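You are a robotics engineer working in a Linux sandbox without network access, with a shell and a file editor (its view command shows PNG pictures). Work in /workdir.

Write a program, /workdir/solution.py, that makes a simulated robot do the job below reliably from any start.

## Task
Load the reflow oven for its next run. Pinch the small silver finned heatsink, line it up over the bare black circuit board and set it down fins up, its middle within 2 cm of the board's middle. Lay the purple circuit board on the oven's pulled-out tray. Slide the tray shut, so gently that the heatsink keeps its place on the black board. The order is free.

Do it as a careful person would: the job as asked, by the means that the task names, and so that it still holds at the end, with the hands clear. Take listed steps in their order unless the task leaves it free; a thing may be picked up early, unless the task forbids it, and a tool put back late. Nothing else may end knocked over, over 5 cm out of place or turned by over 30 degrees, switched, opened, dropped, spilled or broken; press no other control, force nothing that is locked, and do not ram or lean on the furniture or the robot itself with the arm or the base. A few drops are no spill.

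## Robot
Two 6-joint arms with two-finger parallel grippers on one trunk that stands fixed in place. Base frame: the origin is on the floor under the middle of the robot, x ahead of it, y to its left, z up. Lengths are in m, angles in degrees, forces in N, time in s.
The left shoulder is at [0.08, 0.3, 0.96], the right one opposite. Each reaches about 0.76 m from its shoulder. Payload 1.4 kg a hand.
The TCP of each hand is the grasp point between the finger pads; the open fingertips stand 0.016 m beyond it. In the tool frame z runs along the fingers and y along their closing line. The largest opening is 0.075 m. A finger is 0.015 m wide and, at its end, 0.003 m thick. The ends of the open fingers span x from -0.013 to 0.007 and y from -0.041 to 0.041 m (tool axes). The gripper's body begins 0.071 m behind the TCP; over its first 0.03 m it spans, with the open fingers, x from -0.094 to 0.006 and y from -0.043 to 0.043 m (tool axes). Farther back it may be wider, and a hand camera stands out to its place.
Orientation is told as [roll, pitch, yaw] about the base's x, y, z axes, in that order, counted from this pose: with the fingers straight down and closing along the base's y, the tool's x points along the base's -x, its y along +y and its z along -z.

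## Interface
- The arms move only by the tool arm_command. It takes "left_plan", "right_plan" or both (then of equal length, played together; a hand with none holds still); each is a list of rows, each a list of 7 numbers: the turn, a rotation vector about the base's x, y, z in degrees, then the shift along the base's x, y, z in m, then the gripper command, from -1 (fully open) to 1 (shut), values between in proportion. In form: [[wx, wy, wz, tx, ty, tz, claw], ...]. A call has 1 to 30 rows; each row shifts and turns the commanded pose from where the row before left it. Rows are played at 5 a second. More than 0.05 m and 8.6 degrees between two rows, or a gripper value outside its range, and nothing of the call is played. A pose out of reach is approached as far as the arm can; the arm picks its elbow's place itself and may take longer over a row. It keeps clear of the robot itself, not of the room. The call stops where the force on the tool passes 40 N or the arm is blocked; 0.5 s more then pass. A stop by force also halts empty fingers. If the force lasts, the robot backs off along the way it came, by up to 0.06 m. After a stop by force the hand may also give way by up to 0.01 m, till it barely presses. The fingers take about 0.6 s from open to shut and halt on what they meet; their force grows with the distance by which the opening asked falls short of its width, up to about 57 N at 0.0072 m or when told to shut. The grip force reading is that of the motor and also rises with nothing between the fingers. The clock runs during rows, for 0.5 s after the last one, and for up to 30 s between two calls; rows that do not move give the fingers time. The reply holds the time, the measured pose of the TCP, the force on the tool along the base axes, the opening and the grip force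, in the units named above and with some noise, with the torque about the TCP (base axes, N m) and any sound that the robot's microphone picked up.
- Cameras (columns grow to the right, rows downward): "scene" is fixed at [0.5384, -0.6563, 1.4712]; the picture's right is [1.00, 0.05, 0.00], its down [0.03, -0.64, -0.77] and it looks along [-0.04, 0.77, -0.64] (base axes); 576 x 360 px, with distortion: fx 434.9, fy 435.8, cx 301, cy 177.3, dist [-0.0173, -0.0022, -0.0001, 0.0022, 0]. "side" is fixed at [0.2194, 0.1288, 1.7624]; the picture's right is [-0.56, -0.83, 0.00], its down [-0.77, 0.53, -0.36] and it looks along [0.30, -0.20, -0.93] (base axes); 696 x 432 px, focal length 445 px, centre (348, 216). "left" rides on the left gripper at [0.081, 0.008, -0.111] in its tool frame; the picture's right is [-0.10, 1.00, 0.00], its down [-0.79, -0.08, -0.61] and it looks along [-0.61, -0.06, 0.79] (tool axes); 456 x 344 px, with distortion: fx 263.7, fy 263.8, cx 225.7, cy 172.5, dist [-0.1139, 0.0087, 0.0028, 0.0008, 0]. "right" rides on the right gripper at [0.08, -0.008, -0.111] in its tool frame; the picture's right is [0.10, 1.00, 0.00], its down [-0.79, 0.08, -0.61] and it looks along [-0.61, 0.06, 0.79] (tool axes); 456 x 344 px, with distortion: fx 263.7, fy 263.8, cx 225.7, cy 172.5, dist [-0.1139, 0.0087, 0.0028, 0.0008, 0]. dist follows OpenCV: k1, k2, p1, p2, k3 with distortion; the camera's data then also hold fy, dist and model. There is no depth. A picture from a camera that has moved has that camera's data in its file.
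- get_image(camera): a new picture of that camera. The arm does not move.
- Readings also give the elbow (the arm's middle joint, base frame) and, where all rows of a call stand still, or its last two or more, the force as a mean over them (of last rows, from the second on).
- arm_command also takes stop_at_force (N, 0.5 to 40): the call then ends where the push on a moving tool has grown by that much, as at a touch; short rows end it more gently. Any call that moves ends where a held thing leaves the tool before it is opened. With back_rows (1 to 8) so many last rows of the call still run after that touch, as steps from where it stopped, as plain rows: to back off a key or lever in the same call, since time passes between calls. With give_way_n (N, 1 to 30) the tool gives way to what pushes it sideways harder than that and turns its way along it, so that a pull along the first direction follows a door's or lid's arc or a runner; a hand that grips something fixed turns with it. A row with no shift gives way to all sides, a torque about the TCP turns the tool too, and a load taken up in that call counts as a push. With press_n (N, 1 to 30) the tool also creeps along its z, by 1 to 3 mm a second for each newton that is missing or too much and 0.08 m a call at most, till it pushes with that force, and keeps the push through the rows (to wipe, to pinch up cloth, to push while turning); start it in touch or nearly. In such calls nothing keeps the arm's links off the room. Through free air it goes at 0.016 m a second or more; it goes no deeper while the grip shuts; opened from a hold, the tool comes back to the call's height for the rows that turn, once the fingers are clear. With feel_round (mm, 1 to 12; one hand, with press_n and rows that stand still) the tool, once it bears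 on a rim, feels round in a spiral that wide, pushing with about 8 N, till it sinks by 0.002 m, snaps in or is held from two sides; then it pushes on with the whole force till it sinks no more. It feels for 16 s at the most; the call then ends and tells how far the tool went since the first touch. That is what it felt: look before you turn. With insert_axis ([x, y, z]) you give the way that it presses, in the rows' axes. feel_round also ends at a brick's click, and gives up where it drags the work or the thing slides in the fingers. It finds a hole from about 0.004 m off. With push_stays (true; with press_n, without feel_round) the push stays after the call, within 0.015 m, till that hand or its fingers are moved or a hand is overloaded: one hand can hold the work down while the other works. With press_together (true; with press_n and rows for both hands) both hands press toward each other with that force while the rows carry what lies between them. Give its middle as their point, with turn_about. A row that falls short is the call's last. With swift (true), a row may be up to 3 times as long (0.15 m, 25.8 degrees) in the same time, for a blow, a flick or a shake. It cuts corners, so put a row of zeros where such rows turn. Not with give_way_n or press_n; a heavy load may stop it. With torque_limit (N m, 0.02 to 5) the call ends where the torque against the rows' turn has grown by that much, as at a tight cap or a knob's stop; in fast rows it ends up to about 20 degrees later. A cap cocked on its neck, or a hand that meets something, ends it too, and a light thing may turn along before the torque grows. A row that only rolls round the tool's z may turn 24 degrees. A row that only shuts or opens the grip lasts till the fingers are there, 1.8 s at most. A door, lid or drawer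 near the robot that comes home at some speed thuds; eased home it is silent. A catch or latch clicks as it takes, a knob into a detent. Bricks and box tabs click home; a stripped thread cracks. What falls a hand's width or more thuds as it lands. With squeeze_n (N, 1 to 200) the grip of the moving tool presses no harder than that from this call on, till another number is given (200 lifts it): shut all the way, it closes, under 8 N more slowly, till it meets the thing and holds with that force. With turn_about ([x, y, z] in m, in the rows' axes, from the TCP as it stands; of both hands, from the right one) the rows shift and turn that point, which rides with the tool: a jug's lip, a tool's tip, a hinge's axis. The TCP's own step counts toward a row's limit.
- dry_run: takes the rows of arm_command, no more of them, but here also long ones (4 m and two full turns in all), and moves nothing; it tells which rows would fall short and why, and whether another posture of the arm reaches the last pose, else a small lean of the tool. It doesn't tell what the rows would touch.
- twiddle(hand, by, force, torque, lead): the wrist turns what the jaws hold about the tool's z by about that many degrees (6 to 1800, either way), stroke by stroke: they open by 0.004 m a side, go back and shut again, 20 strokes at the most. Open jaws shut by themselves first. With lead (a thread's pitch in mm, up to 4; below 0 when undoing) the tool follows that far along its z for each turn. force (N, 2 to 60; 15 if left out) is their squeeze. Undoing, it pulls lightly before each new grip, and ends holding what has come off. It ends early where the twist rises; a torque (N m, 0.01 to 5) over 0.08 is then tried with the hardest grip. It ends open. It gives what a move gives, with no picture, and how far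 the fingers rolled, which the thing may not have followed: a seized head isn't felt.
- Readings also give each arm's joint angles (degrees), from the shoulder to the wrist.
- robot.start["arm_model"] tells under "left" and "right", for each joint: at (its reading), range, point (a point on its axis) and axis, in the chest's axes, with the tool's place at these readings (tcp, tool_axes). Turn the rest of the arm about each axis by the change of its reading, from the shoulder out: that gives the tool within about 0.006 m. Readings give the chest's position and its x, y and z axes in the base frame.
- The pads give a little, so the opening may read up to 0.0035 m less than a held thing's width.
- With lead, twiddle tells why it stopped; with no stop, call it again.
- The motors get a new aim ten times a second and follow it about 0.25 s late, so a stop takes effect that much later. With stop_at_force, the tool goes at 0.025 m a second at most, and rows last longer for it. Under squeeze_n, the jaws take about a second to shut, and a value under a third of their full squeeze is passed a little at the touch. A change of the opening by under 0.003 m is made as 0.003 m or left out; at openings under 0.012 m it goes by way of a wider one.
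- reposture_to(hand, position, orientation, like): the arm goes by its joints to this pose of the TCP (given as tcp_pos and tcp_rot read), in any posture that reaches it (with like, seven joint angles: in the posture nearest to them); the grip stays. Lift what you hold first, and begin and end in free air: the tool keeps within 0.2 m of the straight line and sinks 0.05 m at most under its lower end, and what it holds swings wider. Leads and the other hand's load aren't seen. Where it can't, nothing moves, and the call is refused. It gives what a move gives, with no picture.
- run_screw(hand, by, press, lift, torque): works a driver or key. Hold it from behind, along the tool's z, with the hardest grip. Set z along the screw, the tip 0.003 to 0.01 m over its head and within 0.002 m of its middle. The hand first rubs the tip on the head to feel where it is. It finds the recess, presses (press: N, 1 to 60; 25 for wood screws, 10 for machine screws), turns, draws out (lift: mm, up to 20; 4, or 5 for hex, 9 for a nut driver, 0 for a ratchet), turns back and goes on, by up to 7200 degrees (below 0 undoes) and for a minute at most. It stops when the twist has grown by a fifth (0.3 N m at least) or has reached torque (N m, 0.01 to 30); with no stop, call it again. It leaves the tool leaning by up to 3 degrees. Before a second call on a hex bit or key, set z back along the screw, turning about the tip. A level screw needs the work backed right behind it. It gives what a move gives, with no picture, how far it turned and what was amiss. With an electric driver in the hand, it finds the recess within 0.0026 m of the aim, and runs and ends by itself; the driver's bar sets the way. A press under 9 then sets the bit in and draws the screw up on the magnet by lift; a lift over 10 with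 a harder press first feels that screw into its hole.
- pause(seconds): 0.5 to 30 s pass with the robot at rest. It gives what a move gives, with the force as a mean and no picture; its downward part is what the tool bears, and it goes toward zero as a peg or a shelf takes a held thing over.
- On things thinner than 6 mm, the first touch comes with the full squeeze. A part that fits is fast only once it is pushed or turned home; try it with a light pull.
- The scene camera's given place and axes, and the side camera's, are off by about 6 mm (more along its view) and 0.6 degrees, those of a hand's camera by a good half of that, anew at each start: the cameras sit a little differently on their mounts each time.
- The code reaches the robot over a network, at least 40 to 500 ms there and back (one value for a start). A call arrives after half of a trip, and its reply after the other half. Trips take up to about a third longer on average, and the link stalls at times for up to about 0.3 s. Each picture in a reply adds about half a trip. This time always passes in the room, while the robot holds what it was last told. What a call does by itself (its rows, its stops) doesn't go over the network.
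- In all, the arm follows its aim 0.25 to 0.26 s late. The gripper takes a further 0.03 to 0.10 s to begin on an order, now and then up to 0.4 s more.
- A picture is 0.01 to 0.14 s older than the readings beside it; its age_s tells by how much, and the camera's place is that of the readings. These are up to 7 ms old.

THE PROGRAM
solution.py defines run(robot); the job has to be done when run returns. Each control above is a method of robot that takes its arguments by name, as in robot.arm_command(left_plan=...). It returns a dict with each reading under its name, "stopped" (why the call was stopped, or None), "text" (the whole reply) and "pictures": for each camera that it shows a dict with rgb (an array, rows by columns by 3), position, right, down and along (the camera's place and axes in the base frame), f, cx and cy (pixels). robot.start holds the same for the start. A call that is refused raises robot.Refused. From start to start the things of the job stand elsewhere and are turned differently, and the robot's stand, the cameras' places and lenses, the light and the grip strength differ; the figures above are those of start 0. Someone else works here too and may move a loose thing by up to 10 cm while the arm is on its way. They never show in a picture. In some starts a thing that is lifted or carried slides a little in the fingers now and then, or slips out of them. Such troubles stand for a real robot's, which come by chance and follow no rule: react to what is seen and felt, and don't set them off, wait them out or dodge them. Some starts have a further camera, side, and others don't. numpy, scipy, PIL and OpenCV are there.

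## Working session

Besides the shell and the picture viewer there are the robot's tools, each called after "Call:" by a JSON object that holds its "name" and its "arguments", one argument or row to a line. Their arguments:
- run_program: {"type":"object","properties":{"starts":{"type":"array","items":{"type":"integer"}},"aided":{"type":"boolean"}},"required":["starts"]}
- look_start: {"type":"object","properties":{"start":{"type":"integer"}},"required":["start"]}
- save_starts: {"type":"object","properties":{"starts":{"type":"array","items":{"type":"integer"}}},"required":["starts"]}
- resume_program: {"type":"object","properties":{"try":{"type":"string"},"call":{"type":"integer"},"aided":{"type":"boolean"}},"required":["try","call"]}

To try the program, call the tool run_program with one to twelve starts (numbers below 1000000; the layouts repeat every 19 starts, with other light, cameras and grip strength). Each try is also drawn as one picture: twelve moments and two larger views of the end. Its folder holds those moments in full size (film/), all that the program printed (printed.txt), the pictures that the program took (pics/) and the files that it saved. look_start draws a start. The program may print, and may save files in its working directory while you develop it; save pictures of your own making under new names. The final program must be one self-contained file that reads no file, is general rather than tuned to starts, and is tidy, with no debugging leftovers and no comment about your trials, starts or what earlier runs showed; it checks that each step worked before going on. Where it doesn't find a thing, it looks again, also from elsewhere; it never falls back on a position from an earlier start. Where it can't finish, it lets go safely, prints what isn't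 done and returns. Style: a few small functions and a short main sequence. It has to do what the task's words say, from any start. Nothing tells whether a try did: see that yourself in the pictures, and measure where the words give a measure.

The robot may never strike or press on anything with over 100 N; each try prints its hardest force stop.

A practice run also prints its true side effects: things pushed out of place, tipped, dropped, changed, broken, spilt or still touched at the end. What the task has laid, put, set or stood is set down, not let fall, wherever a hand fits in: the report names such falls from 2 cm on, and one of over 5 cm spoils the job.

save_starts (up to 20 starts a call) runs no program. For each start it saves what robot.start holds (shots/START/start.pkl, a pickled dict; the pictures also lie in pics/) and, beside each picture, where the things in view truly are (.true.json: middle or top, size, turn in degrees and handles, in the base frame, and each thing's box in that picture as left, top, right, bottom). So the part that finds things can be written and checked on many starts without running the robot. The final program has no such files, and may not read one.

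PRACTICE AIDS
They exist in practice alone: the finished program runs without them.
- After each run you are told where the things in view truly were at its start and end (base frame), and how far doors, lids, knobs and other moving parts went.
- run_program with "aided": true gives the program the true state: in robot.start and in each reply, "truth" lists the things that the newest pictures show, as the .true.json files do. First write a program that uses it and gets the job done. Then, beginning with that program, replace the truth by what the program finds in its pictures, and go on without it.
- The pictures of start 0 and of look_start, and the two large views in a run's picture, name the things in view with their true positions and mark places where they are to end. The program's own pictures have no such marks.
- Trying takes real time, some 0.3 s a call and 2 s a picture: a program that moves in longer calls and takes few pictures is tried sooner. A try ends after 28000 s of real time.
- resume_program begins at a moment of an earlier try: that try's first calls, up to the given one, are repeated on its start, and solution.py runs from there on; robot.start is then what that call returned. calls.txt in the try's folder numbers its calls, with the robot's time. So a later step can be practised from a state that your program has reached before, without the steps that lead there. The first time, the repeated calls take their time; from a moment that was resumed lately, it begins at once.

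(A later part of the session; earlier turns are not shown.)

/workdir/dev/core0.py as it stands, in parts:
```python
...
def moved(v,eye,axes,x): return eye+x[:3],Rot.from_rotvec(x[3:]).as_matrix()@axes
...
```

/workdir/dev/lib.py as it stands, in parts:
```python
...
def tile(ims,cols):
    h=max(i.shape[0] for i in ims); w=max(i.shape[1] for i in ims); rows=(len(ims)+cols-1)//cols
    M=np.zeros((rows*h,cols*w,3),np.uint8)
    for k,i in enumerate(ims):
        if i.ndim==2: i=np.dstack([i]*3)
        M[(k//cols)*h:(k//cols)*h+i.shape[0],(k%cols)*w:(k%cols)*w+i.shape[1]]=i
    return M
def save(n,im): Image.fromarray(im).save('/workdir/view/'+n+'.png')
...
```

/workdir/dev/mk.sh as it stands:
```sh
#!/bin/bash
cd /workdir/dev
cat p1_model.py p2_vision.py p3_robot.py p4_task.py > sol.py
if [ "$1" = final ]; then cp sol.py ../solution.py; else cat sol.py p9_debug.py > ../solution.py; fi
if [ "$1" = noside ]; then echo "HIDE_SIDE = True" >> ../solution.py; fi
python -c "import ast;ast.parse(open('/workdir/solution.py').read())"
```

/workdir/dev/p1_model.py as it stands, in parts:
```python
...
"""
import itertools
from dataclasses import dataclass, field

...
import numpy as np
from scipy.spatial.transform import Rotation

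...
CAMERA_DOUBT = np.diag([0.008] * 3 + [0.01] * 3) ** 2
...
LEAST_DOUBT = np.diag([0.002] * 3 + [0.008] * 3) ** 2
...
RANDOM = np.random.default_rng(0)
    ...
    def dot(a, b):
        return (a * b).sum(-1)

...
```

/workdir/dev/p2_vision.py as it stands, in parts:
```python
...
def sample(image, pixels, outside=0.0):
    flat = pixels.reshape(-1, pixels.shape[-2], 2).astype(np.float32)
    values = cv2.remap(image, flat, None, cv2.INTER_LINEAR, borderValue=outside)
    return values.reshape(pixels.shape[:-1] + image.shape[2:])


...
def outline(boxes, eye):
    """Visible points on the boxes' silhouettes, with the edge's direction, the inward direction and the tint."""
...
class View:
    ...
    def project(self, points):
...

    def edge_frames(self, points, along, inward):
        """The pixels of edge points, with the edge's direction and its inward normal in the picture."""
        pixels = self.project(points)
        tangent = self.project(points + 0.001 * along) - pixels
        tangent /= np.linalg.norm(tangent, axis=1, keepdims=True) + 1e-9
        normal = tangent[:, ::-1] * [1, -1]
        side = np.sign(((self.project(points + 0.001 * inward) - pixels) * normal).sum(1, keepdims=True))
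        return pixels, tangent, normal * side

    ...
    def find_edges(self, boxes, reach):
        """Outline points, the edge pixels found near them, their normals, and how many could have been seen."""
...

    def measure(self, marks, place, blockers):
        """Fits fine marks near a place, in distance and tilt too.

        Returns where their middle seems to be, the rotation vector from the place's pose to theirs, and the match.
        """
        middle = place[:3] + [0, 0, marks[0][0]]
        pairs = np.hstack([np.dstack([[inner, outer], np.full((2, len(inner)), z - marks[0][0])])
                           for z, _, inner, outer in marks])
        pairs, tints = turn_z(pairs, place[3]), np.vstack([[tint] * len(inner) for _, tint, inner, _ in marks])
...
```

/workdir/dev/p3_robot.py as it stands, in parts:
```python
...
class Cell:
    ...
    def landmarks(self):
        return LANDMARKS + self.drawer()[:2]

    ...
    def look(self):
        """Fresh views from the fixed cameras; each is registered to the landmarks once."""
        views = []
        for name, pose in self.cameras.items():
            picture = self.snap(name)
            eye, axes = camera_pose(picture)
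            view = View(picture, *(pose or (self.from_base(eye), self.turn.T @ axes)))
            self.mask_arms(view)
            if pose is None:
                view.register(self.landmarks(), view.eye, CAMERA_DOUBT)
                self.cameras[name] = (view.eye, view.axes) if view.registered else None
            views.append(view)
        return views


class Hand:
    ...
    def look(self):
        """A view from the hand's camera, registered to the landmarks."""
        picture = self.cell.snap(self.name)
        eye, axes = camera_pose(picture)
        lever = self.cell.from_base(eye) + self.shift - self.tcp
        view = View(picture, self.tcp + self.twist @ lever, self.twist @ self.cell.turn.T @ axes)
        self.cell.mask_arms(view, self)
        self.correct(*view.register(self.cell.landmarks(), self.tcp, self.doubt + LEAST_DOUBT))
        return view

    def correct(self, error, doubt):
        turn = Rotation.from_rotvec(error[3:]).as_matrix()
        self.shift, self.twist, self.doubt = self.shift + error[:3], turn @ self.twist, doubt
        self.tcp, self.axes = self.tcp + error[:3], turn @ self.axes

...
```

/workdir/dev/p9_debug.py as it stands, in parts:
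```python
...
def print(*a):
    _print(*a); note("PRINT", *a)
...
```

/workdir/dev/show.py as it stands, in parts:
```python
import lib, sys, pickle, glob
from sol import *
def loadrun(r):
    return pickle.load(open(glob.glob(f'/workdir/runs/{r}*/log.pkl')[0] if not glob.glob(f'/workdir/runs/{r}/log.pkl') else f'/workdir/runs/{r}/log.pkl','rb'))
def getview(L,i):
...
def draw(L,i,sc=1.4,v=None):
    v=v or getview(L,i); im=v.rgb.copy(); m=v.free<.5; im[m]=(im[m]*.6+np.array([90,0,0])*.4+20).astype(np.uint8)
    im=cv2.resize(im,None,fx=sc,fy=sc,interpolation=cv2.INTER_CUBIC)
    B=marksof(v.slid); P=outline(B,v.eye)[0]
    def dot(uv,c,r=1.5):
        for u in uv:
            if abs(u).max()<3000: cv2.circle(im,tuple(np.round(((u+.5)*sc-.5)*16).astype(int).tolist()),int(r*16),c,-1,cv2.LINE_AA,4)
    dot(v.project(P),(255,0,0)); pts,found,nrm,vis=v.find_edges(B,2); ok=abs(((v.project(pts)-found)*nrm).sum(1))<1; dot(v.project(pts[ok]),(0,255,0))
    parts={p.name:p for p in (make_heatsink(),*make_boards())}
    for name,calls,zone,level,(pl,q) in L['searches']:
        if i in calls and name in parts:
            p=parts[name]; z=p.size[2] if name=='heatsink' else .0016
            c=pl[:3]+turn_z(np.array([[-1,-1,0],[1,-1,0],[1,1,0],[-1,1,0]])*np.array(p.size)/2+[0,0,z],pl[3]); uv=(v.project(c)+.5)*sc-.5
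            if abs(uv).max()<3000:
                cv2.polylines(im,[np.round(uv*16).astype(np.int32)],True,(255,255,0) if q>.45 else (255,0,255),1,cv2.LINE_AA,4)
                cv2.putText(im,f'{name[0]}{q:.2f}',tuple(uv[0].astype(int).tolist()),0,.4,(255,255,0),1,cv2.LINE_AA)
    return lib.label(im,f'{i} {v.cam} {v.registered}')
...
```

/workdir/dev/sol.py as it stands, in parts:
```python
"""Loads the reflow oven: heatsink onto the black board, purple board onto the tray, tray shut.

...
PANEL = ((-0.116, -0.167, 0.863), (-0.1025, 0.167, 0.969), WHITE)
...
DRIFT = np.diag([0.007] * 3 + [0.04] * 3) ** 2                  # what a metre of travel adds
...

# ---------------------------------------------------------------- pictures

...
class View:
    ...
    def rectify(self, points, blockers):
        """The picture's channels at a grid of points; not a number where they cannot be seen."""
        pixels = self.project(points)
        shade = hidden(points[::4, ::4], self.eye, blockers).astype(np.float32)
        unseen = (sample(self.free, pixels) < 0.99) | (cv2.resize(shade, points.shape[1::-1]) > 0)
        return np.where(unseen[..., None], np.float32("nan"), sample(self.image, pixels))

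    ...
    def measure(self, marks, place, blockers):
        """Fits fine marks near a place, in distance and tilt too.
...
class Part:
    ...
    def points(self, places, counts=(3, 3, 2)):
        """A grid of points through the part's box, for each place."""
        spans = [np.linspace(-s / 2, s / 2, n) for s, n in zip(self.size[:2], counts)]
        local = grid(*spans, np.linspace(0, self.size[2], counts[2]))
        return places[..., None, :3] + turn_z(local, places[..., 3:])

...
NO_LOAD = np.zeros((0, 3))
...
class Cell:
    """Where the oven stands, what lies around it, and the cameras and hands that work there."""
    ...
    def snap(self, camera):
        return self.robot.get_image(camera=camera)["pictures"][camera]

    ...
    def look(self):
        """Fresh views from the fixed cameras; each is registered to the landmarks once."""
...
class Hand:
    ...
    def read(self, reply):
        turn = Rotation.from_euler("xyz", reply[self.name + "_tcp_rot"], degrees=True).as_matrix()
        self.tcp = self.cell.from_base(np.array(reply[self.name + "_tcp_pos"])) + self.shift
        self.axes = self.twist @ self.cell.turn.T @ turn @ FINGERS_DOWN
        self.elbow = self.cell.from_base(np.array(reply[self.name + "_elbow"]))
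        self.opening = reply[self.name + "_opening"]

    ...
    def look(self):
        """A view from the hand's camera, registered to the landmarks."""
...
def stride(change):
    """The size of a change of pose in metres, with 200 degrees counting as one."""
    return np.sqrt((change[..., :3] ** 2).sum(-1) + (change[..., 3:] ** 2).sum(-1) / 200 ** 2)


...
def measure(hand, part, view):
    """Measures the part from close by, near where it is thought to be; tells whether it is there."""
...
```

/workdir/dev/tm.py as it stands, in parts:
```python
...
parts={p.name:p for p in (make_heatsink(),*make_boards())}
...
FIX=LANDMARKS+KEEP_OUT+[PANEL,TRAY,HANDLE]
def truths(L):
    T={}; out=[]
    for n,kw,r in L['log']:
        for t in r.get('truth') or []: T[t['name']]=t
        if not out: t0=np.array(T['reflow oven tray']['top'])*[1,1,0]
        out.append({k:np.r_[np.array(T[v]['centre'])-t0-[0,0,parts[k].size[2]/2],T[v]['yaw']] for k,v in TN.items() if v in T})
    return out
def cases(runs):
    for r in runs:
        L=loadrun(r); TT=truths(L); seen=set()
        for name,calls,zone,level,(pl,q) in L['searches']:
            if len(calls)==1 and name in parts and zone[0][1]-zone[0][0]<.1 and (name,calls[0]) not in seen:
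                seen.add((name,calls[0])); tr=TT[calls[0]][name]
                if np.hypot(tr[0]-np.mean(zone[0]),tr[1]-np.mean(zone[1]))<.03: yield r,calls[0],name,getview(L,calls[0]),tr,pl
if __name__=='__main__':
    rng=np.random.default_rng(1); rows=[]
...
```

```bash
cd /workdir/dev && cat > push.py <<'E'
from show import *
import sys
np.set_printoptions(suppress=True,precision=1,linewidth=200)
for r in sys.argv[1:]:
    L=loadrun(r); print(r); on=False
    rows=[]
    for i,(n,kw,rep) in enumerate(L['log']):
        if n!='arm_command': continue
        if kw.get('squeeze_n')==10: on=True
        if on and 'left_plan' in kw:
            d=[t['now'] for t in rep.get('truth') or [] if t['name']=='reflow oven drawer']
            P=np.array(kw['left_plan'])
            rows.append(f"{i+1} t{rep['t']:.1f} n{len(P)} cmd{P[:,3:6].sum(0)*1e3} tcp{(np.array(rep['left_tcp_pos'])-L['origin'][0])*1e3} F{np.array(rep['left_contact_force'])} {d} {rep.get('heard','')}")
    print("\n".join(rows[16:42]))
E
python push.py 006_start18
```

```text
006_start18
174 t332.5 n4 cmd[10.  -0.   0.2] tcp[-15.6  56.  957.9] F[-13.6   3.7   1.6] [0.0844] 
175 t334.2 n4 cmd[10.  -0.   0.2] tcp[ -6.2  55.9 958. ] F[-11.2   2.7   1.5] [0.0748] 
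176 t336.0 n4 cmd[10.  -0.   0.1] tcp[  4.2  56.  958.2] F[-10.9   3.7   1.5] [0.0645] 
177 t337.8 n4 cmd[10.  -0.1  0. ] tcp[ 14.   56.  958.1] F[-12.3   5.5   2.3] [0.0548] 
178 t339.6 n4 cmd[10.  -0.1  0.1] tcp[ 22.7  56.1 958.2] F[-10.9   3.7   2.3] [0.0461] 
179 t341.4 n4 cmd[10.  -0.2  0. ] tcp[ 34.3  55.8 958.2] F[-11.    3.9   1.5] [0.0347] 
180 t343.1 n4 cmd[10.  -0.1  0. ] tcp[ 43.9  55.8 958.5] F[-12.7   4.3   1.1] [0.0248] 
181 t344.9 n4 cmd[10.  -0.1 -0.1] tcp[ 54.6  55.7 958.4] F[-12.2   3.8   1.3] [0.0143] 
182 t347.2 n7 cmd[ 4.  -0.1 -0.1] tcp[ 58.   56.1 958.4] F[-12.7   3.1   1.6] [0.0107] 
183 t349.6 n7 cmd[ 4.  -0.3 -0.1] tcp[ 63.   55.8 958.6] F[-12.1   3.    1.4] [0.0059] 
184 t351.9 n7 cmd[ 4.  -0.1 -0.2] tcp[ 67.2  55.6 958.4] F[-12.4   3.9   1.1] [0.0017] 
185 t354.3 n7 cmd[ 4.  -0.  -0.1] tcp[ 69.3  55.8 958.6] F[-15.4   4.5   2.1] [-0.0] thud
186 t356.7 n7 cmd[ 4.  -0.1 -0.2] tcp[ 69.5  55.6 958. ] F[-21.7   6.    3.5] [-0.0] 
187 t359.1 n7 cmd[ 4. -0.  0.] tcp[ 69.9  49.3 929.8] F[-10.7   1.9  -0.2] [-0.0] 
188 t362.4 n12 cmd[4.  1.2 5.7] tcp[ 70.3  46.  931.9] F[-15.8   4.    0.8] [-0.0] 
189 t365.8 n12 cmd[4.  1.9 5.3] tcp[ 70.8  44.  932.2] F[-15.3   2.5   0.9] [-0.0] 
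190 t369.3 n13 cmd[4.  2.3 5.2] tcp[ 71.2  41.6 931. ] F[-17.9   3.2  -1.2] [-0.0] 
191 t372.9 n13 cmd[4.  2.8 5.4] tcp[ 71.5  41.8 930.5] F[-19.4   3.    0.7] [-0.0] 
192 t374.7 n4 cmd[-20.    7.   13.9] tcp[ 69.5  52.  949. ] F[ 1.7 -6.3 -2.4] [-0.0] 
193 t376.2 n3 cmd[-20.    0.8   1.8] tcp[ 65.7  67.8 994.6] F[ 5.  -3.2  0.6] [0.0] 
194 t377.8 n3 cmd[-20.   -2.3  -7.3] tcp[ 47.5  73.1 985.7] F[ 4.  -2.   0.6] [0.0] 
195 t379.5 n4 cmd[-20.   -8.6 -13.7] tcp[ 28.9  63.7 974.9] F[ 5.5 -1.7 -1.4] [0.0] 
196 t381.1 n3 cmd[-11.9  -3.9  -8.3] tcp[ 16.5  59.9 965.5] F[ 3.6 -1.9 -1.4] [0.0] 
197 t386.1 n19 cmd[-318.1  264.1   90.5] tcp[-304.   322.9 1056.4] F[-0.1 -1.9 -2.7] [0.0] 
```

```bash
cd /workdir/dev && cat > reg.py <<'E'
"""replays logged runs: landmark-only registration, graded by the fine fit at the true places"""
from tm import *
import sol
from multiprocessing import Pool
class Fake:
    def __init__(s,L): s.start=L['log'][0][2]; s.reply=None
    def get_image(s,camera): return s.reply
def replay(r):
    L=loadrun(r); TT=truths(L); rb=Fake(L); o,turn=L['origin']
    cell=Cell(rb,np.r_[o,np.degrees(np.arctan2(turn[1,0],turn[0,0]))]); t0=None
    for t in L['log'][0][2]['truth']:
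        if t['name']=='reflow oven tray': t0=np.array(t['top'])*[1,1,0]
    H={h.name:h for h in cell.hands}
    for i,(n,kw,rep) in enumerate(L['log']):
        if n=='arm_command':
            for h in cell.hands:
                b=h.pose; h.read(rep); h.doubt=h.doubt+DRIFT*stride(h.pose-b)
        if n=='get_image' and kw['camera'] in H and i in L['views']:
            h=H[kw['camera']]; rb.reply=rep; cell.slid=L['views'][i][3]; h.load=NO_LOAD
            held=None
            for k,p in TT[i].items():
                if p[2]>0.893 or (p[2]>0.858 and abs(p[1])>.16):
                    if np.linalg.norm(p[:3]-h.tcp)<.08: held=k; h.load=(parts[k].points(p)-h.tcp)@h.axes*1.15
            v=h.look(); v.rgb=rep['pictures'][kw['camera']]['rgb']; v.cam=kw['camera']; v.slid=cell.slid
            yield i,h,v,{k:p for k,p in TT[i].items() if k!=held},L
def grade(r):
    out=[]
    for i,h,v,T,L in replay(r):
        for k,tr in T.items():
            P=parts[k]; d=np.linalg.norm(tr[:3]-v.eye)
            if d>.3 or v.slid>0: continue
            if k=='black board' and np.linalg.norm(T.get('heatsink',np.zeros(3))[:2]-tr[:2])<.04: continue
            m,t,q=v.measure(P.details,tr,FIX)
            if q==0: continue
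            e=(m-tr[:3]-[0,0,P.details[0][0]])*1e3; s=(m-v.eye)/np.linalg.norm(m-v.eye); a=np.cross(s,[0,0,1]); a/=np.linalg.norm(a); u=np.cross(a,s)
            out.append((r,i,k,q,np.degrees(np.arcsin(-s[2])),d,e,np.array([e@a,e@u,e@s]),np.degrees(t),v.fit,v.registered,np.sqrt(np.diag(h.doubt))[:3]*1e3))
    return out
if __name__=='__main__':
    runs=[os.path.basename(p) for a in sys.argv[2:] for p in sorted(glob.glob('/workdir/runs/'+a+'*'))]
    with Pool(2) as p: R=sum(p.map(grade,runs),[])
    for r,i,k,q,dep,d,e,es,t,fit,ok,sd in R:
        if sys.argv[1]=='v' or (sys.argv[1]=='b' and (abs(es[:2]).max()>4 or abs(es[2])>8 or q<.65)): print(r[2:3]+r[9:],i+1,k[:4],f'q{q:.2f} dep{dep:.0f} d{d*100:.0f}',e,es,t,fit[0],fit[1],'' if ok else 'UNREG')
    for k in parts:
        E=np.array([np.r_[x[7],x[8]] for x in R if x[2]==k and x[3]>.65]); np.set_printoptions(precision=1)
        print(k,len(E),'mean',E.mean(0),'sd',E.std(0),'max',abs(E).max(0))
E
sed -i 's/^import lib, sys, pickle, glob/import lib, sys, pickle, glob, os/' show.py; time OMP_NUM_THREADS=1 python reg.py b 005 006
```

```text
51 43 purp q0.94 dep50 d20 [-7.  1.  9.] [ -0.   0. -12.] [-0.  2.  0.] 144 224 
510 55 heat q1.00 dep38 d18 [ 5.  7. -4.] [-6.  0.  7.] [-1. -1. -1.] 113 216 
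510 76 purp q0.55 dep16 d29 [ 7. 19. -4.] [ 4.  2. 20.] [ 0. -2. -7.] 70 179 
510 96 heat q1.00 dep27 d23 [ 3. -1.  6.] [ 3.  5. -2.] [ 0. -3. -0.] 160 283 
60 15 purp q0.75 dep24 d20 [1. 7. 6.] [-1.  3. -9.] [-1.  2. -2.] 99 200 
60 66 purp q0.58 dep30 d23 [9. 2. 1.] [6. 4. 6.] [-1.  1.  1.] 104 281 
60 75 blac q0.94 dep35 d26 [  3.   3. -13.] [-3. -9.  9.] [-1.  3. -0.] 133 289 
60 102 heat q0.98 dep29 d21 [13.  5. -6.] [ 6.  1. 14.] [ 1. -0. -1.] 127 214 
60 106 heat q0.95 dep16 d17 [13.  2. -4.] [ 6. -1. 12.] [ 1. -2. -1.] 114 245 
60 126 blac q0.80 dep13 d19 [11. -2.  0.] [9. 2. 6.] [-0. -3.  0.] 83 164 
60 126 purp q0.71 dep11 d26 [11. -4. -3.] [12. -3. -0.] [ 0. -3. -1.] 83 164 
60 146 heat q0.92 dep19 d23 [10.  2. -1.] [5. 2. 8.] [-1. -3. -1.] 120 245 
60 146 purp q0.79 dep19 d30 [ 8. -5.  0.] [ 9. -0. -1.] [-1. -3. -1.] 120 245 
613 10 purp q0.97 dep35 d22 [  1. -10.  -2.] [4. 3. 8.] [ 0.  0. -1.] 100 214 
613 58 heat q0.75 dep26 d26 [  5. -12.  -4.] [ 5.  2. 12.] [-1.  0. -1.] 75 134 
613 67 heat q0.99 dep36 d20 [ 6. -8. -1.] [5. 4. 8.] [1. 0. 1.] 76 116 
613 71 heat q0.33 dep12 d16 [ 17. -15.  -1.] [ 4.  3. 22.] [-3. -3.  3.] 54 57 
613 93 blac q0.24 dep16 d19 [-12.   9.  -6.] [-15.  -5.   4.] [-1.  0. -4.] 68 152 
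613 93 purp q0.50 dep8 d28 [ 1. 18.  7.] [-1. 10. 17.] [-5.  3.  4.] 68 152 
613 116 heat q0.45 dep21 d24 [16. -3.  2.] [12.  6.  9.] [-0. -1. -1.] 146 283 
613 116 purp q0.16 dep20 d29 [  1. -10.  13.] [  5.  10. -13.] [-0. -2.  6.] 146 283 
613 126 heat q0.24 dep14 d23 [ -7. -12.   7.] [ -1.   3. -15.] [-1. -1. -4.] 120 238 
616 26 blac q1.00 dep45 d21 [ 7.  8. -0.] [-10.   0.   1.] [-1. -0.  2.] 77 222 
616 41 blac q1.00 dep42 d23 [ 7.  5. -1.] [-8. -0.  1.] [-1. -1.  1.] 108 185 
616 41 purp q0.99 dep57 d18 [ 7.  4. -6.] [-5.  2.  8.] [-1. -1.  1.] 108 185 
616 50 heat q0.98 dep36 d20 [2. 8. 2.] [-8.  1. -2.] [ 0.  1. -1.] 68 117 
616 54 heat q0.45 dep17 d19 [-1.  2.  3.] [-1.  2. -3.] [ 0.  0. -1.] 100 144 
616 72 blac q0.90 dep20 d19 [ 1. -9.  1.] [ 1. -2. -9.] [-0. -0.  1.] 72 98 
616 106 heat q0.98 dep35 d20 [2. 7. 2.] [-7.  0. -2.] [ 0.  1. -1.] 73 117 
616 110 heat q0.62 dep19 d18 [ 1. -1.  2.] [-0.  2.  1.] [ 0. -0.  0.] 117 149 
616 129 blac q0.88 dep19 d21 [  8. -14.   2.] [  8.  -3. -15.] [-0. -2.  0.] 85 125 
618 11 purp q0.87 dep34 d22 [  3. -13.   1.] [ 5.  8. 10.] [-0.  2. -0.] 114 199 
618 15 purp q0.87 dep25 d19 [ 3. -6.  2.] [-1.  5.  5.] [-0.  3. -1.] 92 182 
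618 106 heat q0.63 dep19 d19 [-0. -3.  3.] [ 0.  2. -4.] [0. 0. 0.] 80 166 
65 10 purp q0.90 dep39 d21 [0. 9. 8.] [ -5.   1. -11.] [-0.  2. -3.] 98 177 
65 14 purp q0.92 dep36 d23 [ 1. 13.  8.] [ -6.  -0. -14.] [ 1.  2. -1.] 92 211 
65 52 purp q0.88 dep39 d20 [ 2.  7. -1.] [-5. -4. -3.] [-1.  3. -2.] 80 282 UNREG
65 61 heat q1.00 dep32 d20 [10.  5. -5.] [-3.  2. 12.] [-0. -0. -1.] 96 175 
65 65 heat q0.98 dep19 d16 [11.  6. -3.] [-5.  1. 12.] [-0. -0. -2.] 91 206 
65 87 blac q0.91 dep19 d17 [15. -1.  4.] [12.  7.  8.] [-2. -3.  1.] 94 162 
65 87 purp q0.74 dep17 d22 [14.  3. -4.] [14. -2.  5.] [-1. -3.  2.] 94 162 
65 92 blac q0.93 dep20 d17 [11.  4.  3.] [5. 7. 9.] [-2. -2.  2.] 68 144 
65 92 purp q0.73 dep18 d21 [ 5. -6.  0.] [ 5. -1. -5.] [-3. -0.  3.] 68 144 
65 97 blac q0.92 dep20 d19 [15. -6.  4.] [15.  6.  4.] [-2. -2.  2.] 85 178 
65 97 purp q0.79 dep18 d23 [12. -6. -2.] [13. -3. -4.] [-1. -2.  2.] 85 178 
65 102 blac q0.95 dep22 d17 [10.  1.  4.] [6. 6. 6.] [-2. -1.  2.] 88 163 
65 102 purp q0.73 dep20 d21 [  2. -11.   3.] [  4.  -1. -11.] [-4.  3.  3.] 88 163 
65 156 blac q0.90 dep22 d19 [ 5. -2.  5.] [ 6.  5. -0.] [-1. -0.  1.] 86 176 
65 161 blac q0.93 dep21 d17 [ 4. -2.  5.] [ 4.  5. -1.] [-2.  0.  1.] 85 165 
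65 161 purp q0.72 dep18 d21 [-1. -8.  5.] [ 0.  2. -9.] [-2.  1.  3.] 85 165 
65 194 heat q0.95 dep29 d22 [0. 3. 7.] [-3.  7. -2.] [-1.  1.  3.] 79 166 
65 194 purp q0.43 dep35 d23 [0. 3. 0.] [-1.  2.  2.] [-3. -4.  3.] 79 166 
67 31 blac q1.00 dep37 d23 [ 0. -3.  4.] [ 2.  4. -1.] [ 0. -1.  0.] 105 161 
67 62 heat q0.36 dep16 d18 [-6. -3.  4.] [ 1.  2. -8.] [1. 0. 1.] 107 182 
67 92 purp q0.57 dep17 d20 [-2.  1. -1.] [-2. -0.  1.] [ 0. -0. -0.] 110 207 
67 113 heat q0.81 dep41 d21 [ 5. -8. -9.] [ 5. -2. 12.] [ 4. -1.  1.] 174 232 
67 113 purp q0.75 dep48 d20 [-3. -4.  3.] [ 5.  1. -4.] [ 0.  2. -1.] 174 232 
67 122 heat q0.90 dep43 d18 [ 4. -5. -9.] [ 4. -3. 10.] [ 5. -1. -2.] 169 257 
heatsink 24 mean [ 0.5  1.2  4.   0.3 -0.3 -0.3] sd [4.2 2.2 6.1 1.4 1.1 1.1] max [ 8.3  6.8 14.2  4.5  3.1  3. ]
black board 21 mean [ 2.4  1.7  1.3 -0.8 -0.3  0.7] sd [5.7 3.7 5.8 0.8 1.5 0.9] max [14.7  8.8 14.6  2.2  3.2  2.4]
purple board 39 mean [ 1.4  0.6 -1.1 -0.5  0.7  0. ] sd [4.5 2.6 6.  1.1 1.5 1.3] max [13.6  8.4 13.7  4.   3.9  3.4]
real	0m28.784s
user	0m49.713s
sys	0m5.348s
```

```bash
cd /workdir/dev && cat > rshow.py <<'E'
from reg import *
ims=[]
for a in sys.argv[1:]:
    r,idx=a.split(':'); want=[int(x)-1 for x in idx.split(',')]
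    for i,h,v,T,L in replay(r):
        if i in want:
            L2=dict(L); L2['searches']=[(k,[i],None,None,(p,1)) for k,p in T.items()]
            ims.append(draw(L2,i,1.7 if len(sys.argv)<6 else 1.3,v))
        if i>max(want): break
lib.save('a',lib.tile(ims,2))
E
python rshow.py 006_start5:14,87 006_start0:102 006_start18:11
```

```text
(no output)
```

View /workdir/view/a.png

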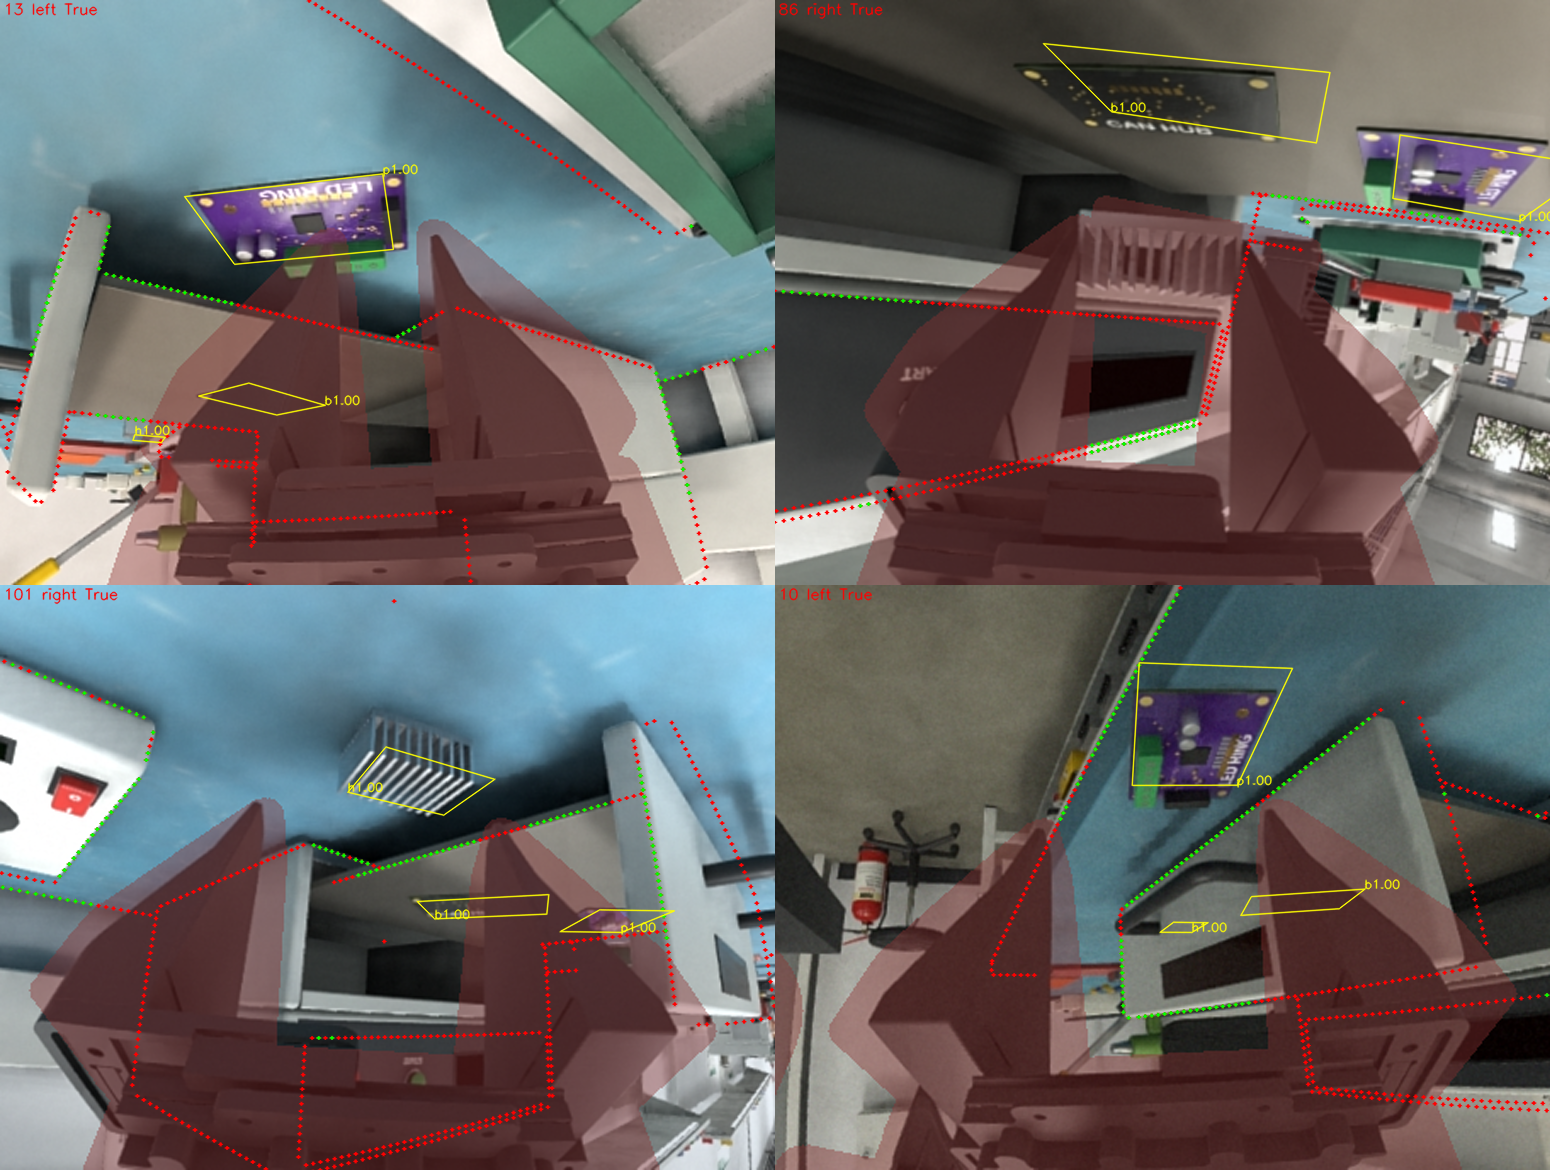

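```bash
cd /workdir/dev && cp -r ../dev ../dev_bak1 2>/dev/null; python - <<'E'
s=open('p2_vision.py').read()
a=s.index('    def edge_frames(self'); b=s.index('    def measure(self')
new='''    def moved(self, error, pivot):
        """This view with its camera shifted, and turned about the pivot, by the error."""
        view, turn = copy.copy(self), Rotation.from_rotvec(error[3:]).as_matrix()
        view.eye, view.axes = pivot + error[:3] + turn @ (self.eye - pivot), turn @ self.axes
        return view

    def edge_table(self, boxes, pivot, reach):
        """Scans across the boxes' outline, up to reach pixels to either side.

        Returns how each outline point moves across with the camera's error, how exact it is, and for each
        step of its scan the nearest edge: where that lies, how clear it is, and whether the spot is in view.
        """
        points, along, inward, tints = outline(boxes, self.eye)
        near = ((abs(self.project(points) - self.centre) < self.centre + reach).all(1)
                & ((points - self.eye) @ self.axes[:, 2] > 0.03))
        points, along, inward, tints = points[near], along[near], inward[near], tints[near]
        pixels = self.project(points)
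        tangent = self.project(points + 0.001 * along) - pixels
        tangent /= np.linalg.norm(tangent, axis=1, keepdims=True) + 1e-9
        normal = tangent[:, ::-1] * [1, -1]
        normal *= np.sign(((self.project(points + 0.001 * inward) - pixels) * normal).sum(1, keepdims=True))
        slope = np.stack([((self.moved(1e-4 * step, pivot).project(points) - pixels) * normal).sum(1) / 1e-4
                          for step in np.eye(6)], 1)
        noise = np.hypot(0.8, 0.0012 * self.focal[0] / np.linalg.norm(points - self.eye, axis=1))

        steps = np.arange(-reach, reach + 0.1, 0.5)
        lines = pixels[:, None] + steps[:, None] * normal[:, None]
        profile = np.mean([sample(self.image, lines + k * tangent[:, None]) for k in (-2, 0, 2)], 0)
        rise = np.roll(profile, -2, 1) - np.roll(profile, 2, 1)
        clear = np.maximum((rise * tints[:, None]).sum(-1), 0.3 * np.linalg.norm(rise[..., :3], axis=-1))
        visible = (ndimage.minimum_filter1d(sample(self.free, lines), 7, 1, mode="constant") > 0.99)
        peaks = visible & (clear > 0.02) & (clear == ndimage.maximum_filter1d(clear, 7, 1))
        _, (rows, nearest) = ndimage.distance_transform_edt(~peaks, (1e4, 1), return_indices=True)
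        clarity = np.tanh(clear[rows, nearest] / 0.06) * peaks.any(1, keepdims=True)
        return slope, noise, np.stack([steps[nearest], clarity * visible, visible])

    def register(self, boxes, pivot, doubt):
        """Fits the boxes' outline to the picture's edges from many first guesses of the camera's error.

        Returns the corrected view, the error (a shift, and a turn about the pivot) and its covariance;
        if the edges do not fit, the view is left as it is and marked as not registered.
        """
        prior, error = np.linalg.inv(doubt), np.zeros(6)
        for reach, spread, scales in ((70, 1.5, (12, 8, 5, 3, 2, 1.5, 1)), (16, 0.3, (3, 2, 1.5, 1, 1)), (6, 0, (1, 1))):
            slope, noise, table = self.moved(error, pivot).edge_table(boxes, pivot, reach)
            tries = error + spread * RANDOM.multivariate_normal(np.zeros(6), doubt, 400 if spread else 1)
            tries[0] = error
            for scale in scales:
                across = (tries - error) @ slope.T
                edge, clarity, visible = table[:, range(len(slope)), (2 * (across + reach) + 0.5).clip(0, 4 * reach).astype(int)]
                match = clarity / (1 + ((edge - across) / (scale * noise)) ** 2) ** 2
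                merit = 0.3 * (match - 0.2 * visible).sum(1) - 0.5 * (tries @ prior * tries).sum(1)
                weight = 0.3 * match / (scale * noise ** 2)
                certainty = np.einsum("tn,ni,nj->tij", weight, slope, slope, optimize=True) + prior
                pull = (weight * (edge - across)) @ slope - tries @ prior
                tries = tries + np.linalg.solve(certainty, pull[..., None])[..., 0]
            best = merit.argmax()
            error = tries[best]
        self.fit = int(match[best].sum()), int(visible[best].sum()), error @ prior @ error
        self.registered = match[best].sum() > max(10, 0.25 * visible[best].sum())
        if not self.registered:
            return self, np.zeros(6), doubt
        return self.moved(error, pivot), error, np.linalg.inv(certainty[best])

'''
s=s[:a]+new+s[b:]
open('p2_vision.py','w').write(s)
s=open('p1_model.py').read()
s=s.replace('import itertools\n','import copy\nimport itertools\n').replace('from scipy.spatial','from scipy import ndimage\nfrom scipy.spatial')
open('p1_model.py','w').write(s)
s=open('p3_robot.py').read()
s=s.replace('''                view.register(self.landmarks(), view.eye, CAMERA_DOUBT)
''','''                view = view.register(self.landmarks(), view.eye, CAMERA_DOUBT)[0]
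''')
s=s.replace('''        self.correct(*view.register(self.cell.landmarks(), self.tcp, self.doubt + LEAST_DOUBT))
        return view
''','''        view, error, doubt = view.register(self.cell.landmarks(), self.tcp, self.doubt + LEAST_DOUBT)
        self.correct(error, doubt)
        return view
''')
open('p3_robot.py','w').write(s)
s=open('show.py').read()
s=s.replace("pts,found,nrm,vis=v.find_edges(B,2); ok=abs(((v.project(pts)-found)*nrm).sum(1))<1; dot(v.project(pts[ok]),(0,255,0))","")
open('show.py','w').write(s)
E
./mk.sh; time OMP_NUM_THREADS=1 python reg.py b 005 006
```

```text
51 43 blac q0.85 dep31 d30 [-9. -5.  8.] [10.  6. -5.] [-0.  2.  0.] 136 234 
51 43 purp q0.94 dep51 d20 [-11.  -3.  11.] [  5.  -1. -15.] [-1.  3.  0.] 136 234 
510 10 purp q0.98 dep40 d21 [5. 3. 5.] [-4.  7.  1.] [-1.  1. -0.] 83 153 
510 76 purp q0.55 dep16 d29 [ 3. 19. -3.] [ 1.  3. 19.] [-0. -1. -6.] 82 179 
60 66 purp q0.56 dep32 d24 [7. 2. 3.] [4. 6. 3.] [-3. -0.  2.] 124 296 
60 75 blac q0.98 dep30 d27 [ 2. -0.  4.] [ 0.  4. -0.] [-0. -1. -0.] 209 312 
613 71 heat q0.31 dep12 d17 [ 5. -6.  1.] [3. 3. 6.] [-2. -3.  2.] 45 58 
613 93 blac q0.88 dep13 d19 [11. -2.  7.] [10.  8.  3.] [-1. -1.  3.] 83 175 
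613 93 purp q0.49 dep8 d28 [-8. 26.  7.] [-11.  11.  24.] [-4.  4.  5.] 83 175 
613 116 heat q0.45 dep21 d25 [1. 0. 3.] [0. 4. 0.] [ 0. -1. -2.] 223 322 
613 126 heat q0.31 dep13 d22 [ -2. -12.   4.] [  5.   2. -12.] [-0. -2. -0.] 94 236 
613 126 purp q0.46 dep14 d30 [ -2. -13.   1.] [  1.  -2. -13.] [-1. -0.  9.] 94 236 
616 10 purp q0.82 dep61 d20 [ 7. -1. -1.] [7. 2. 2.] [-1.  5.  1.] 110 214 
616 13 purp q0.96 dep55 d20 [ 5. -2.  1.] [ 6. -0. -1.] [-2.  5.  2.] 98 189 
616 26 blac q0.93 dep47 d21 [13.  6.  6.] [-13.   9.   0.] [-0.  1.  1.] 113 235 
616 54 heat q0.45 dep16 d19 [-3. -0.  2.] [ 1.  1. -3.] [ 0. -0. -0.] 90 143 
616 72 blac q0.90 dep19 d19 [ 11. -12.   4.] [ 11.  -0. -13.] [ 0. -2. -0.] 64 106 
616 110 heat q0.62 dep18 d18 [ 0. -1.  1.] [1. 1. 1.] [ 0. -1.  0.] 94 141 
616 129 blac q0.88 dep20 d21 [  4. -13.   7.] [  3.   2. -15.] [-1.  0.  2.] 72 133 
618 106 heat q0.63 dep19 d19 [-0. -1.  3.] [-0.  2. -2.] [ 0. -0. -0.] 90 175 
618 152 purp q0.83 dep29 d30 [-1. -0.  6.] [-1.  4. -3.] [0. 0. 0.] 186 281 
65 87 blac q0.91 dep20 d18 [ 7. -9.  6.] [11.  5. -4.] [-1.  0.  1.] 83 182 
65 87 purp q0.78 dep17 d23 [ 5. -7.  3.] [ 6.  1. -7.] [-1. -0.  1.] 83 182 
65 92 blac q0.93 dep21 d18 [ 4. -4.  7.] [ 6.  6. -3.] [-1.  0.  2.] 66 157 
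65 92 purp q0.70 dep18 d22 [ -0. -11.   7.] [  1.   3. -12.] [-2. -1.  2.] 66 157 
65 97 blac q0.92 dep22 d20 [  7. -16.   7.] [ 16.   3. -10.] [-1.  0.  1.] 85 175 
65 97 purp q0.79 dep18 d24 [  4. -15.   5.] [  6.   0. -15.] [-0.  0.  2.] 85 175 
65 102 blac q0.95 dep23 d18 [ 4. -7.  6.] [ 7.  4. -4.] [-2.  1.  2.] 89 180 
65 102 purp q0.69 dep20 d22 [ -2. -19.   7.] [ -0.  -0. -20.] [-4. -2.  2.] 89 180 
65 156 blac q0.90 dep21 d19 [ 9. -3.  5.] [9. 6. 1.] [-1. -1.  2.] 89 191 
65 156 purp q0.79 dep17 d24 [ 5. -4.  3.] [ 5.  2. -4.] [-0. -1.  3.] 89 191 
65 161 blac q0.93 dep20 d17 [ 8. -4.  5.] [9. 6. 1.] [-2. -1.  2.] 71 167 
65 161 purp q0.77 dep17 d21 [  2. -14.   5.] [  3.   1. -15.] [-3.  3.  3.] 71 167 
65 194 heat q0.95 dep27 d23 [ -4. -13.   6.] [  9.   1. -11.] [ 2. -0.  1.] 113 203 
65 194 purp q0.73 dep32 d24 [ -6. -16.   9.] [  1.  -2. -19.] [-2. -4. -1.] 113 203 
67 31 blac q1.00 dep37 d22 [  0. -14.   3.] [9. 9. 7.] [-1. -0.  0.] 96 175 
67 62 heat q0.36 dep16 d18 [-7. -4.  4.] [ 1.  1. -9.] [0. 0. 0.] 98 188 
67 84 purp q0.64 dep18 d20 [ 2. -0.  2.] [ 2.  2. -0.] [-3. -1.  1.] 77 181 
67 92 purp q0.57 dep18 d20 [1. 2. 4.] [1. 4. 1.] [-1. -1.  1.] 94 218 
67 113 purp q0.75 dep48 d21 [-6. -1. 10.] [  2.   3. -11.] [ 1.  1. -1.] 159 248 
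heatsink 23 mean [ 0.9  1.5 -1.   0.6 -0.4 -0.2] sd [2.3 0.9 3.1 1.4 1.  0.8] max [ 9.5  3.4 11.5  4.6  3.3  1.6]
black board 23 mean [ 3.9  3.7 -2.3 -0.5  0.1  0.6] sd [6.  2.7 5.  0.6 0.8 1. ] max [15.7  9.  15.4  1.6  1.8  2.9]
purple board 38 mean [ 0.9  1.7 -3.9 -0.4  0.4  0.3] sd [2.5 1.4 6.1 1.1 1.5 1. ] max [ 6.6  6.9 19.9  3.8  4.6  3.2]
real	0m18.757s
user	0m34.204s
sys	0m2.293s
```

```bash
cd /workdir/dev && python rshow.py 006_start5:97 006_start16:26 006_start7:31 005_start1:43
```

```text
(no output)
```

View /workdir/view/a.png

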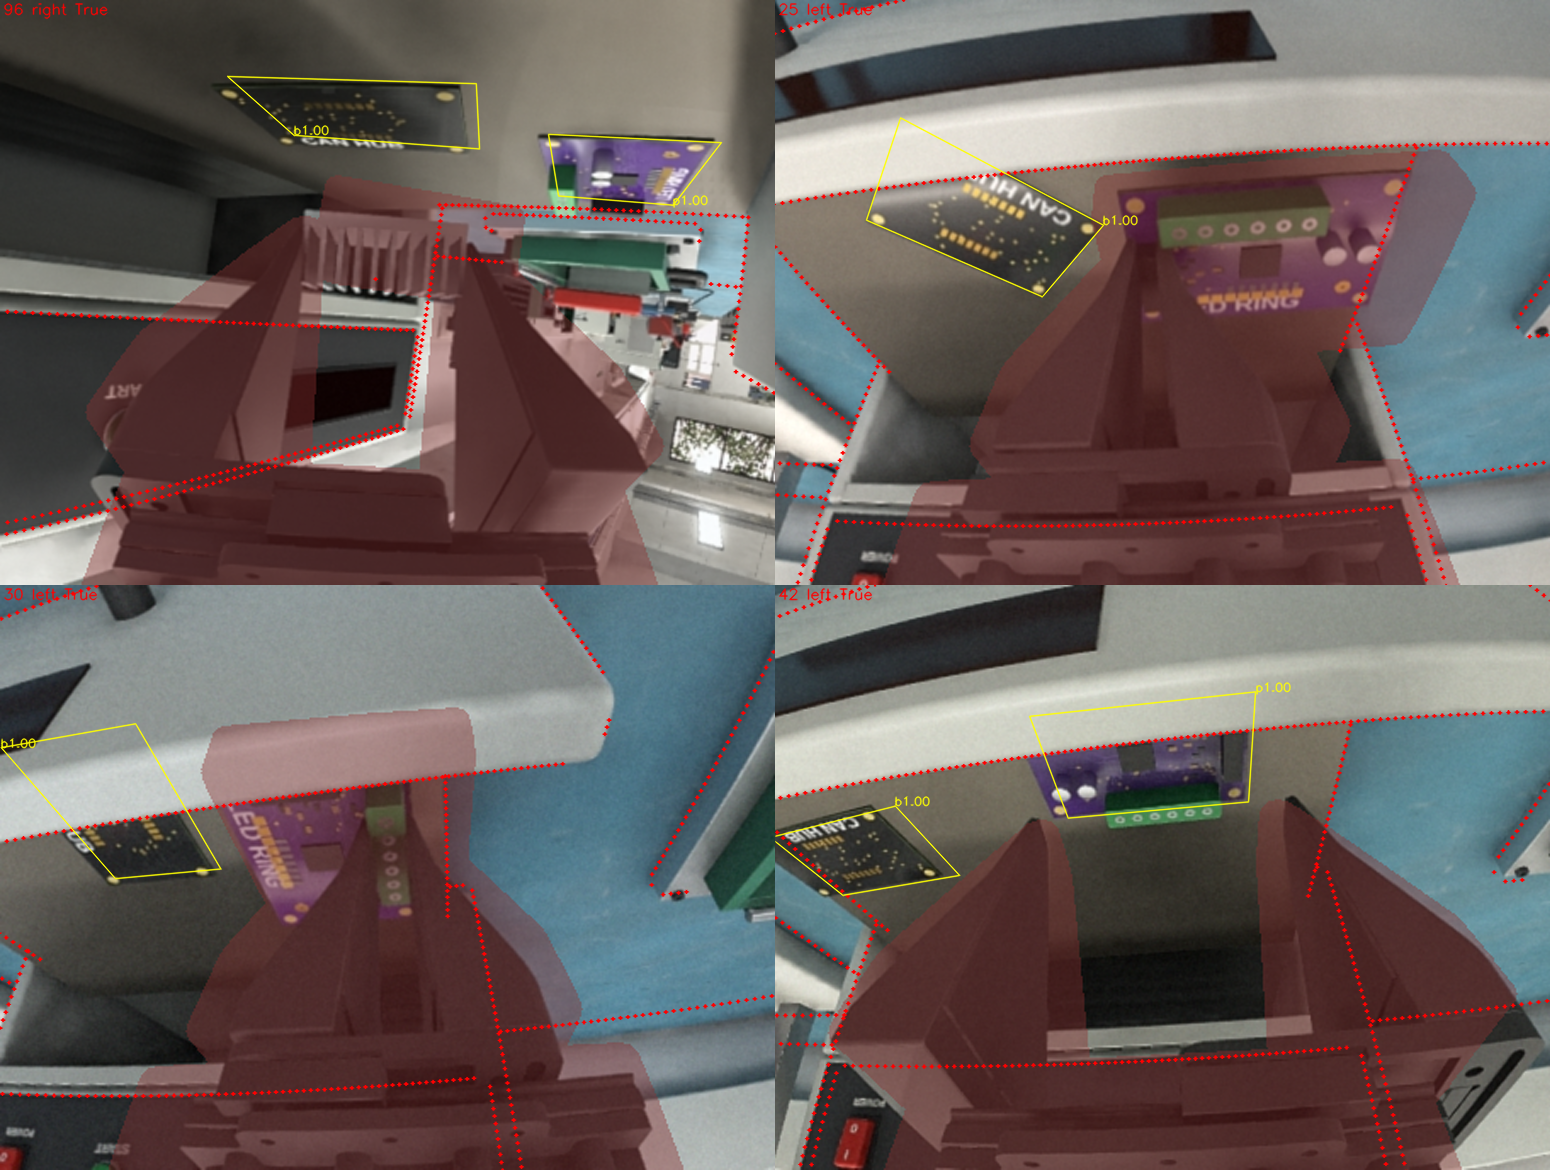

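```bash
cd /workdir/dev && cat > rect.py <<'E'
from reg import *
acc={'oven':[0,0],'panel':[0,0]}
ys=np.arange(.2,-.2,-.0004); zs=np.arange(1.08,.84,-.0004)
Y,Z=np.meshgrid(ys,zs)
for r in ['006_start0','006_start13','006_start7','005_start10','006_start18']:
    for i,h,v,T,L in replay(r):
        if v.slid>0 or v.fit[0]<.6*v.fit[1] or v.fit[0]<130: continue
        for k,x in (('oven',.0995),('panel',-.1162)):
            P=np.stack([0*Y+x,Y,Z],-1)
            if v.eye[0]>x-.03: continue
            im=v.rectify(P,[PANEL] if k=='oven' else [])[...,:3]; d=np.linalg.norm(P-v.eye,axis=-1); w=np.isfinite(im[...,0])*(x-v.eye[0])/d**4
            acc[k][0]+=np.nan_to_num(im)*w[...,None]; acc[k][1]+=w
ims=[]
for k,(a,w) in acc.items():
    im=np.ascontiguousarray((a/(w[...,None]+1e-9)*255).astype(np.uint8))
    for y in np.arange(-.2,.2,.02): c=int((.2-y)/.0004); cv2.line(im,(c,0),(c,12),(255,0,0)); cv2.putText(im,f'{y*1e3:.0f}',(c-12,24),0,.35,(255,0,0))
    for z in np.arange(.86,1.08,.02): c=int((1.08-z)/.0004); cv2.line(im,(0,c),(12,c),(255,0,0)); cv2.putText(im,f'{z*1e3:.0f}',(14,c+4),0,.35,(255,0,0))
    np.save('/tmp/'+k,im); ims.append(im)
lib.save('a',np.vstack(ims))
E
python rect.py
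```

```text
(no output)
```

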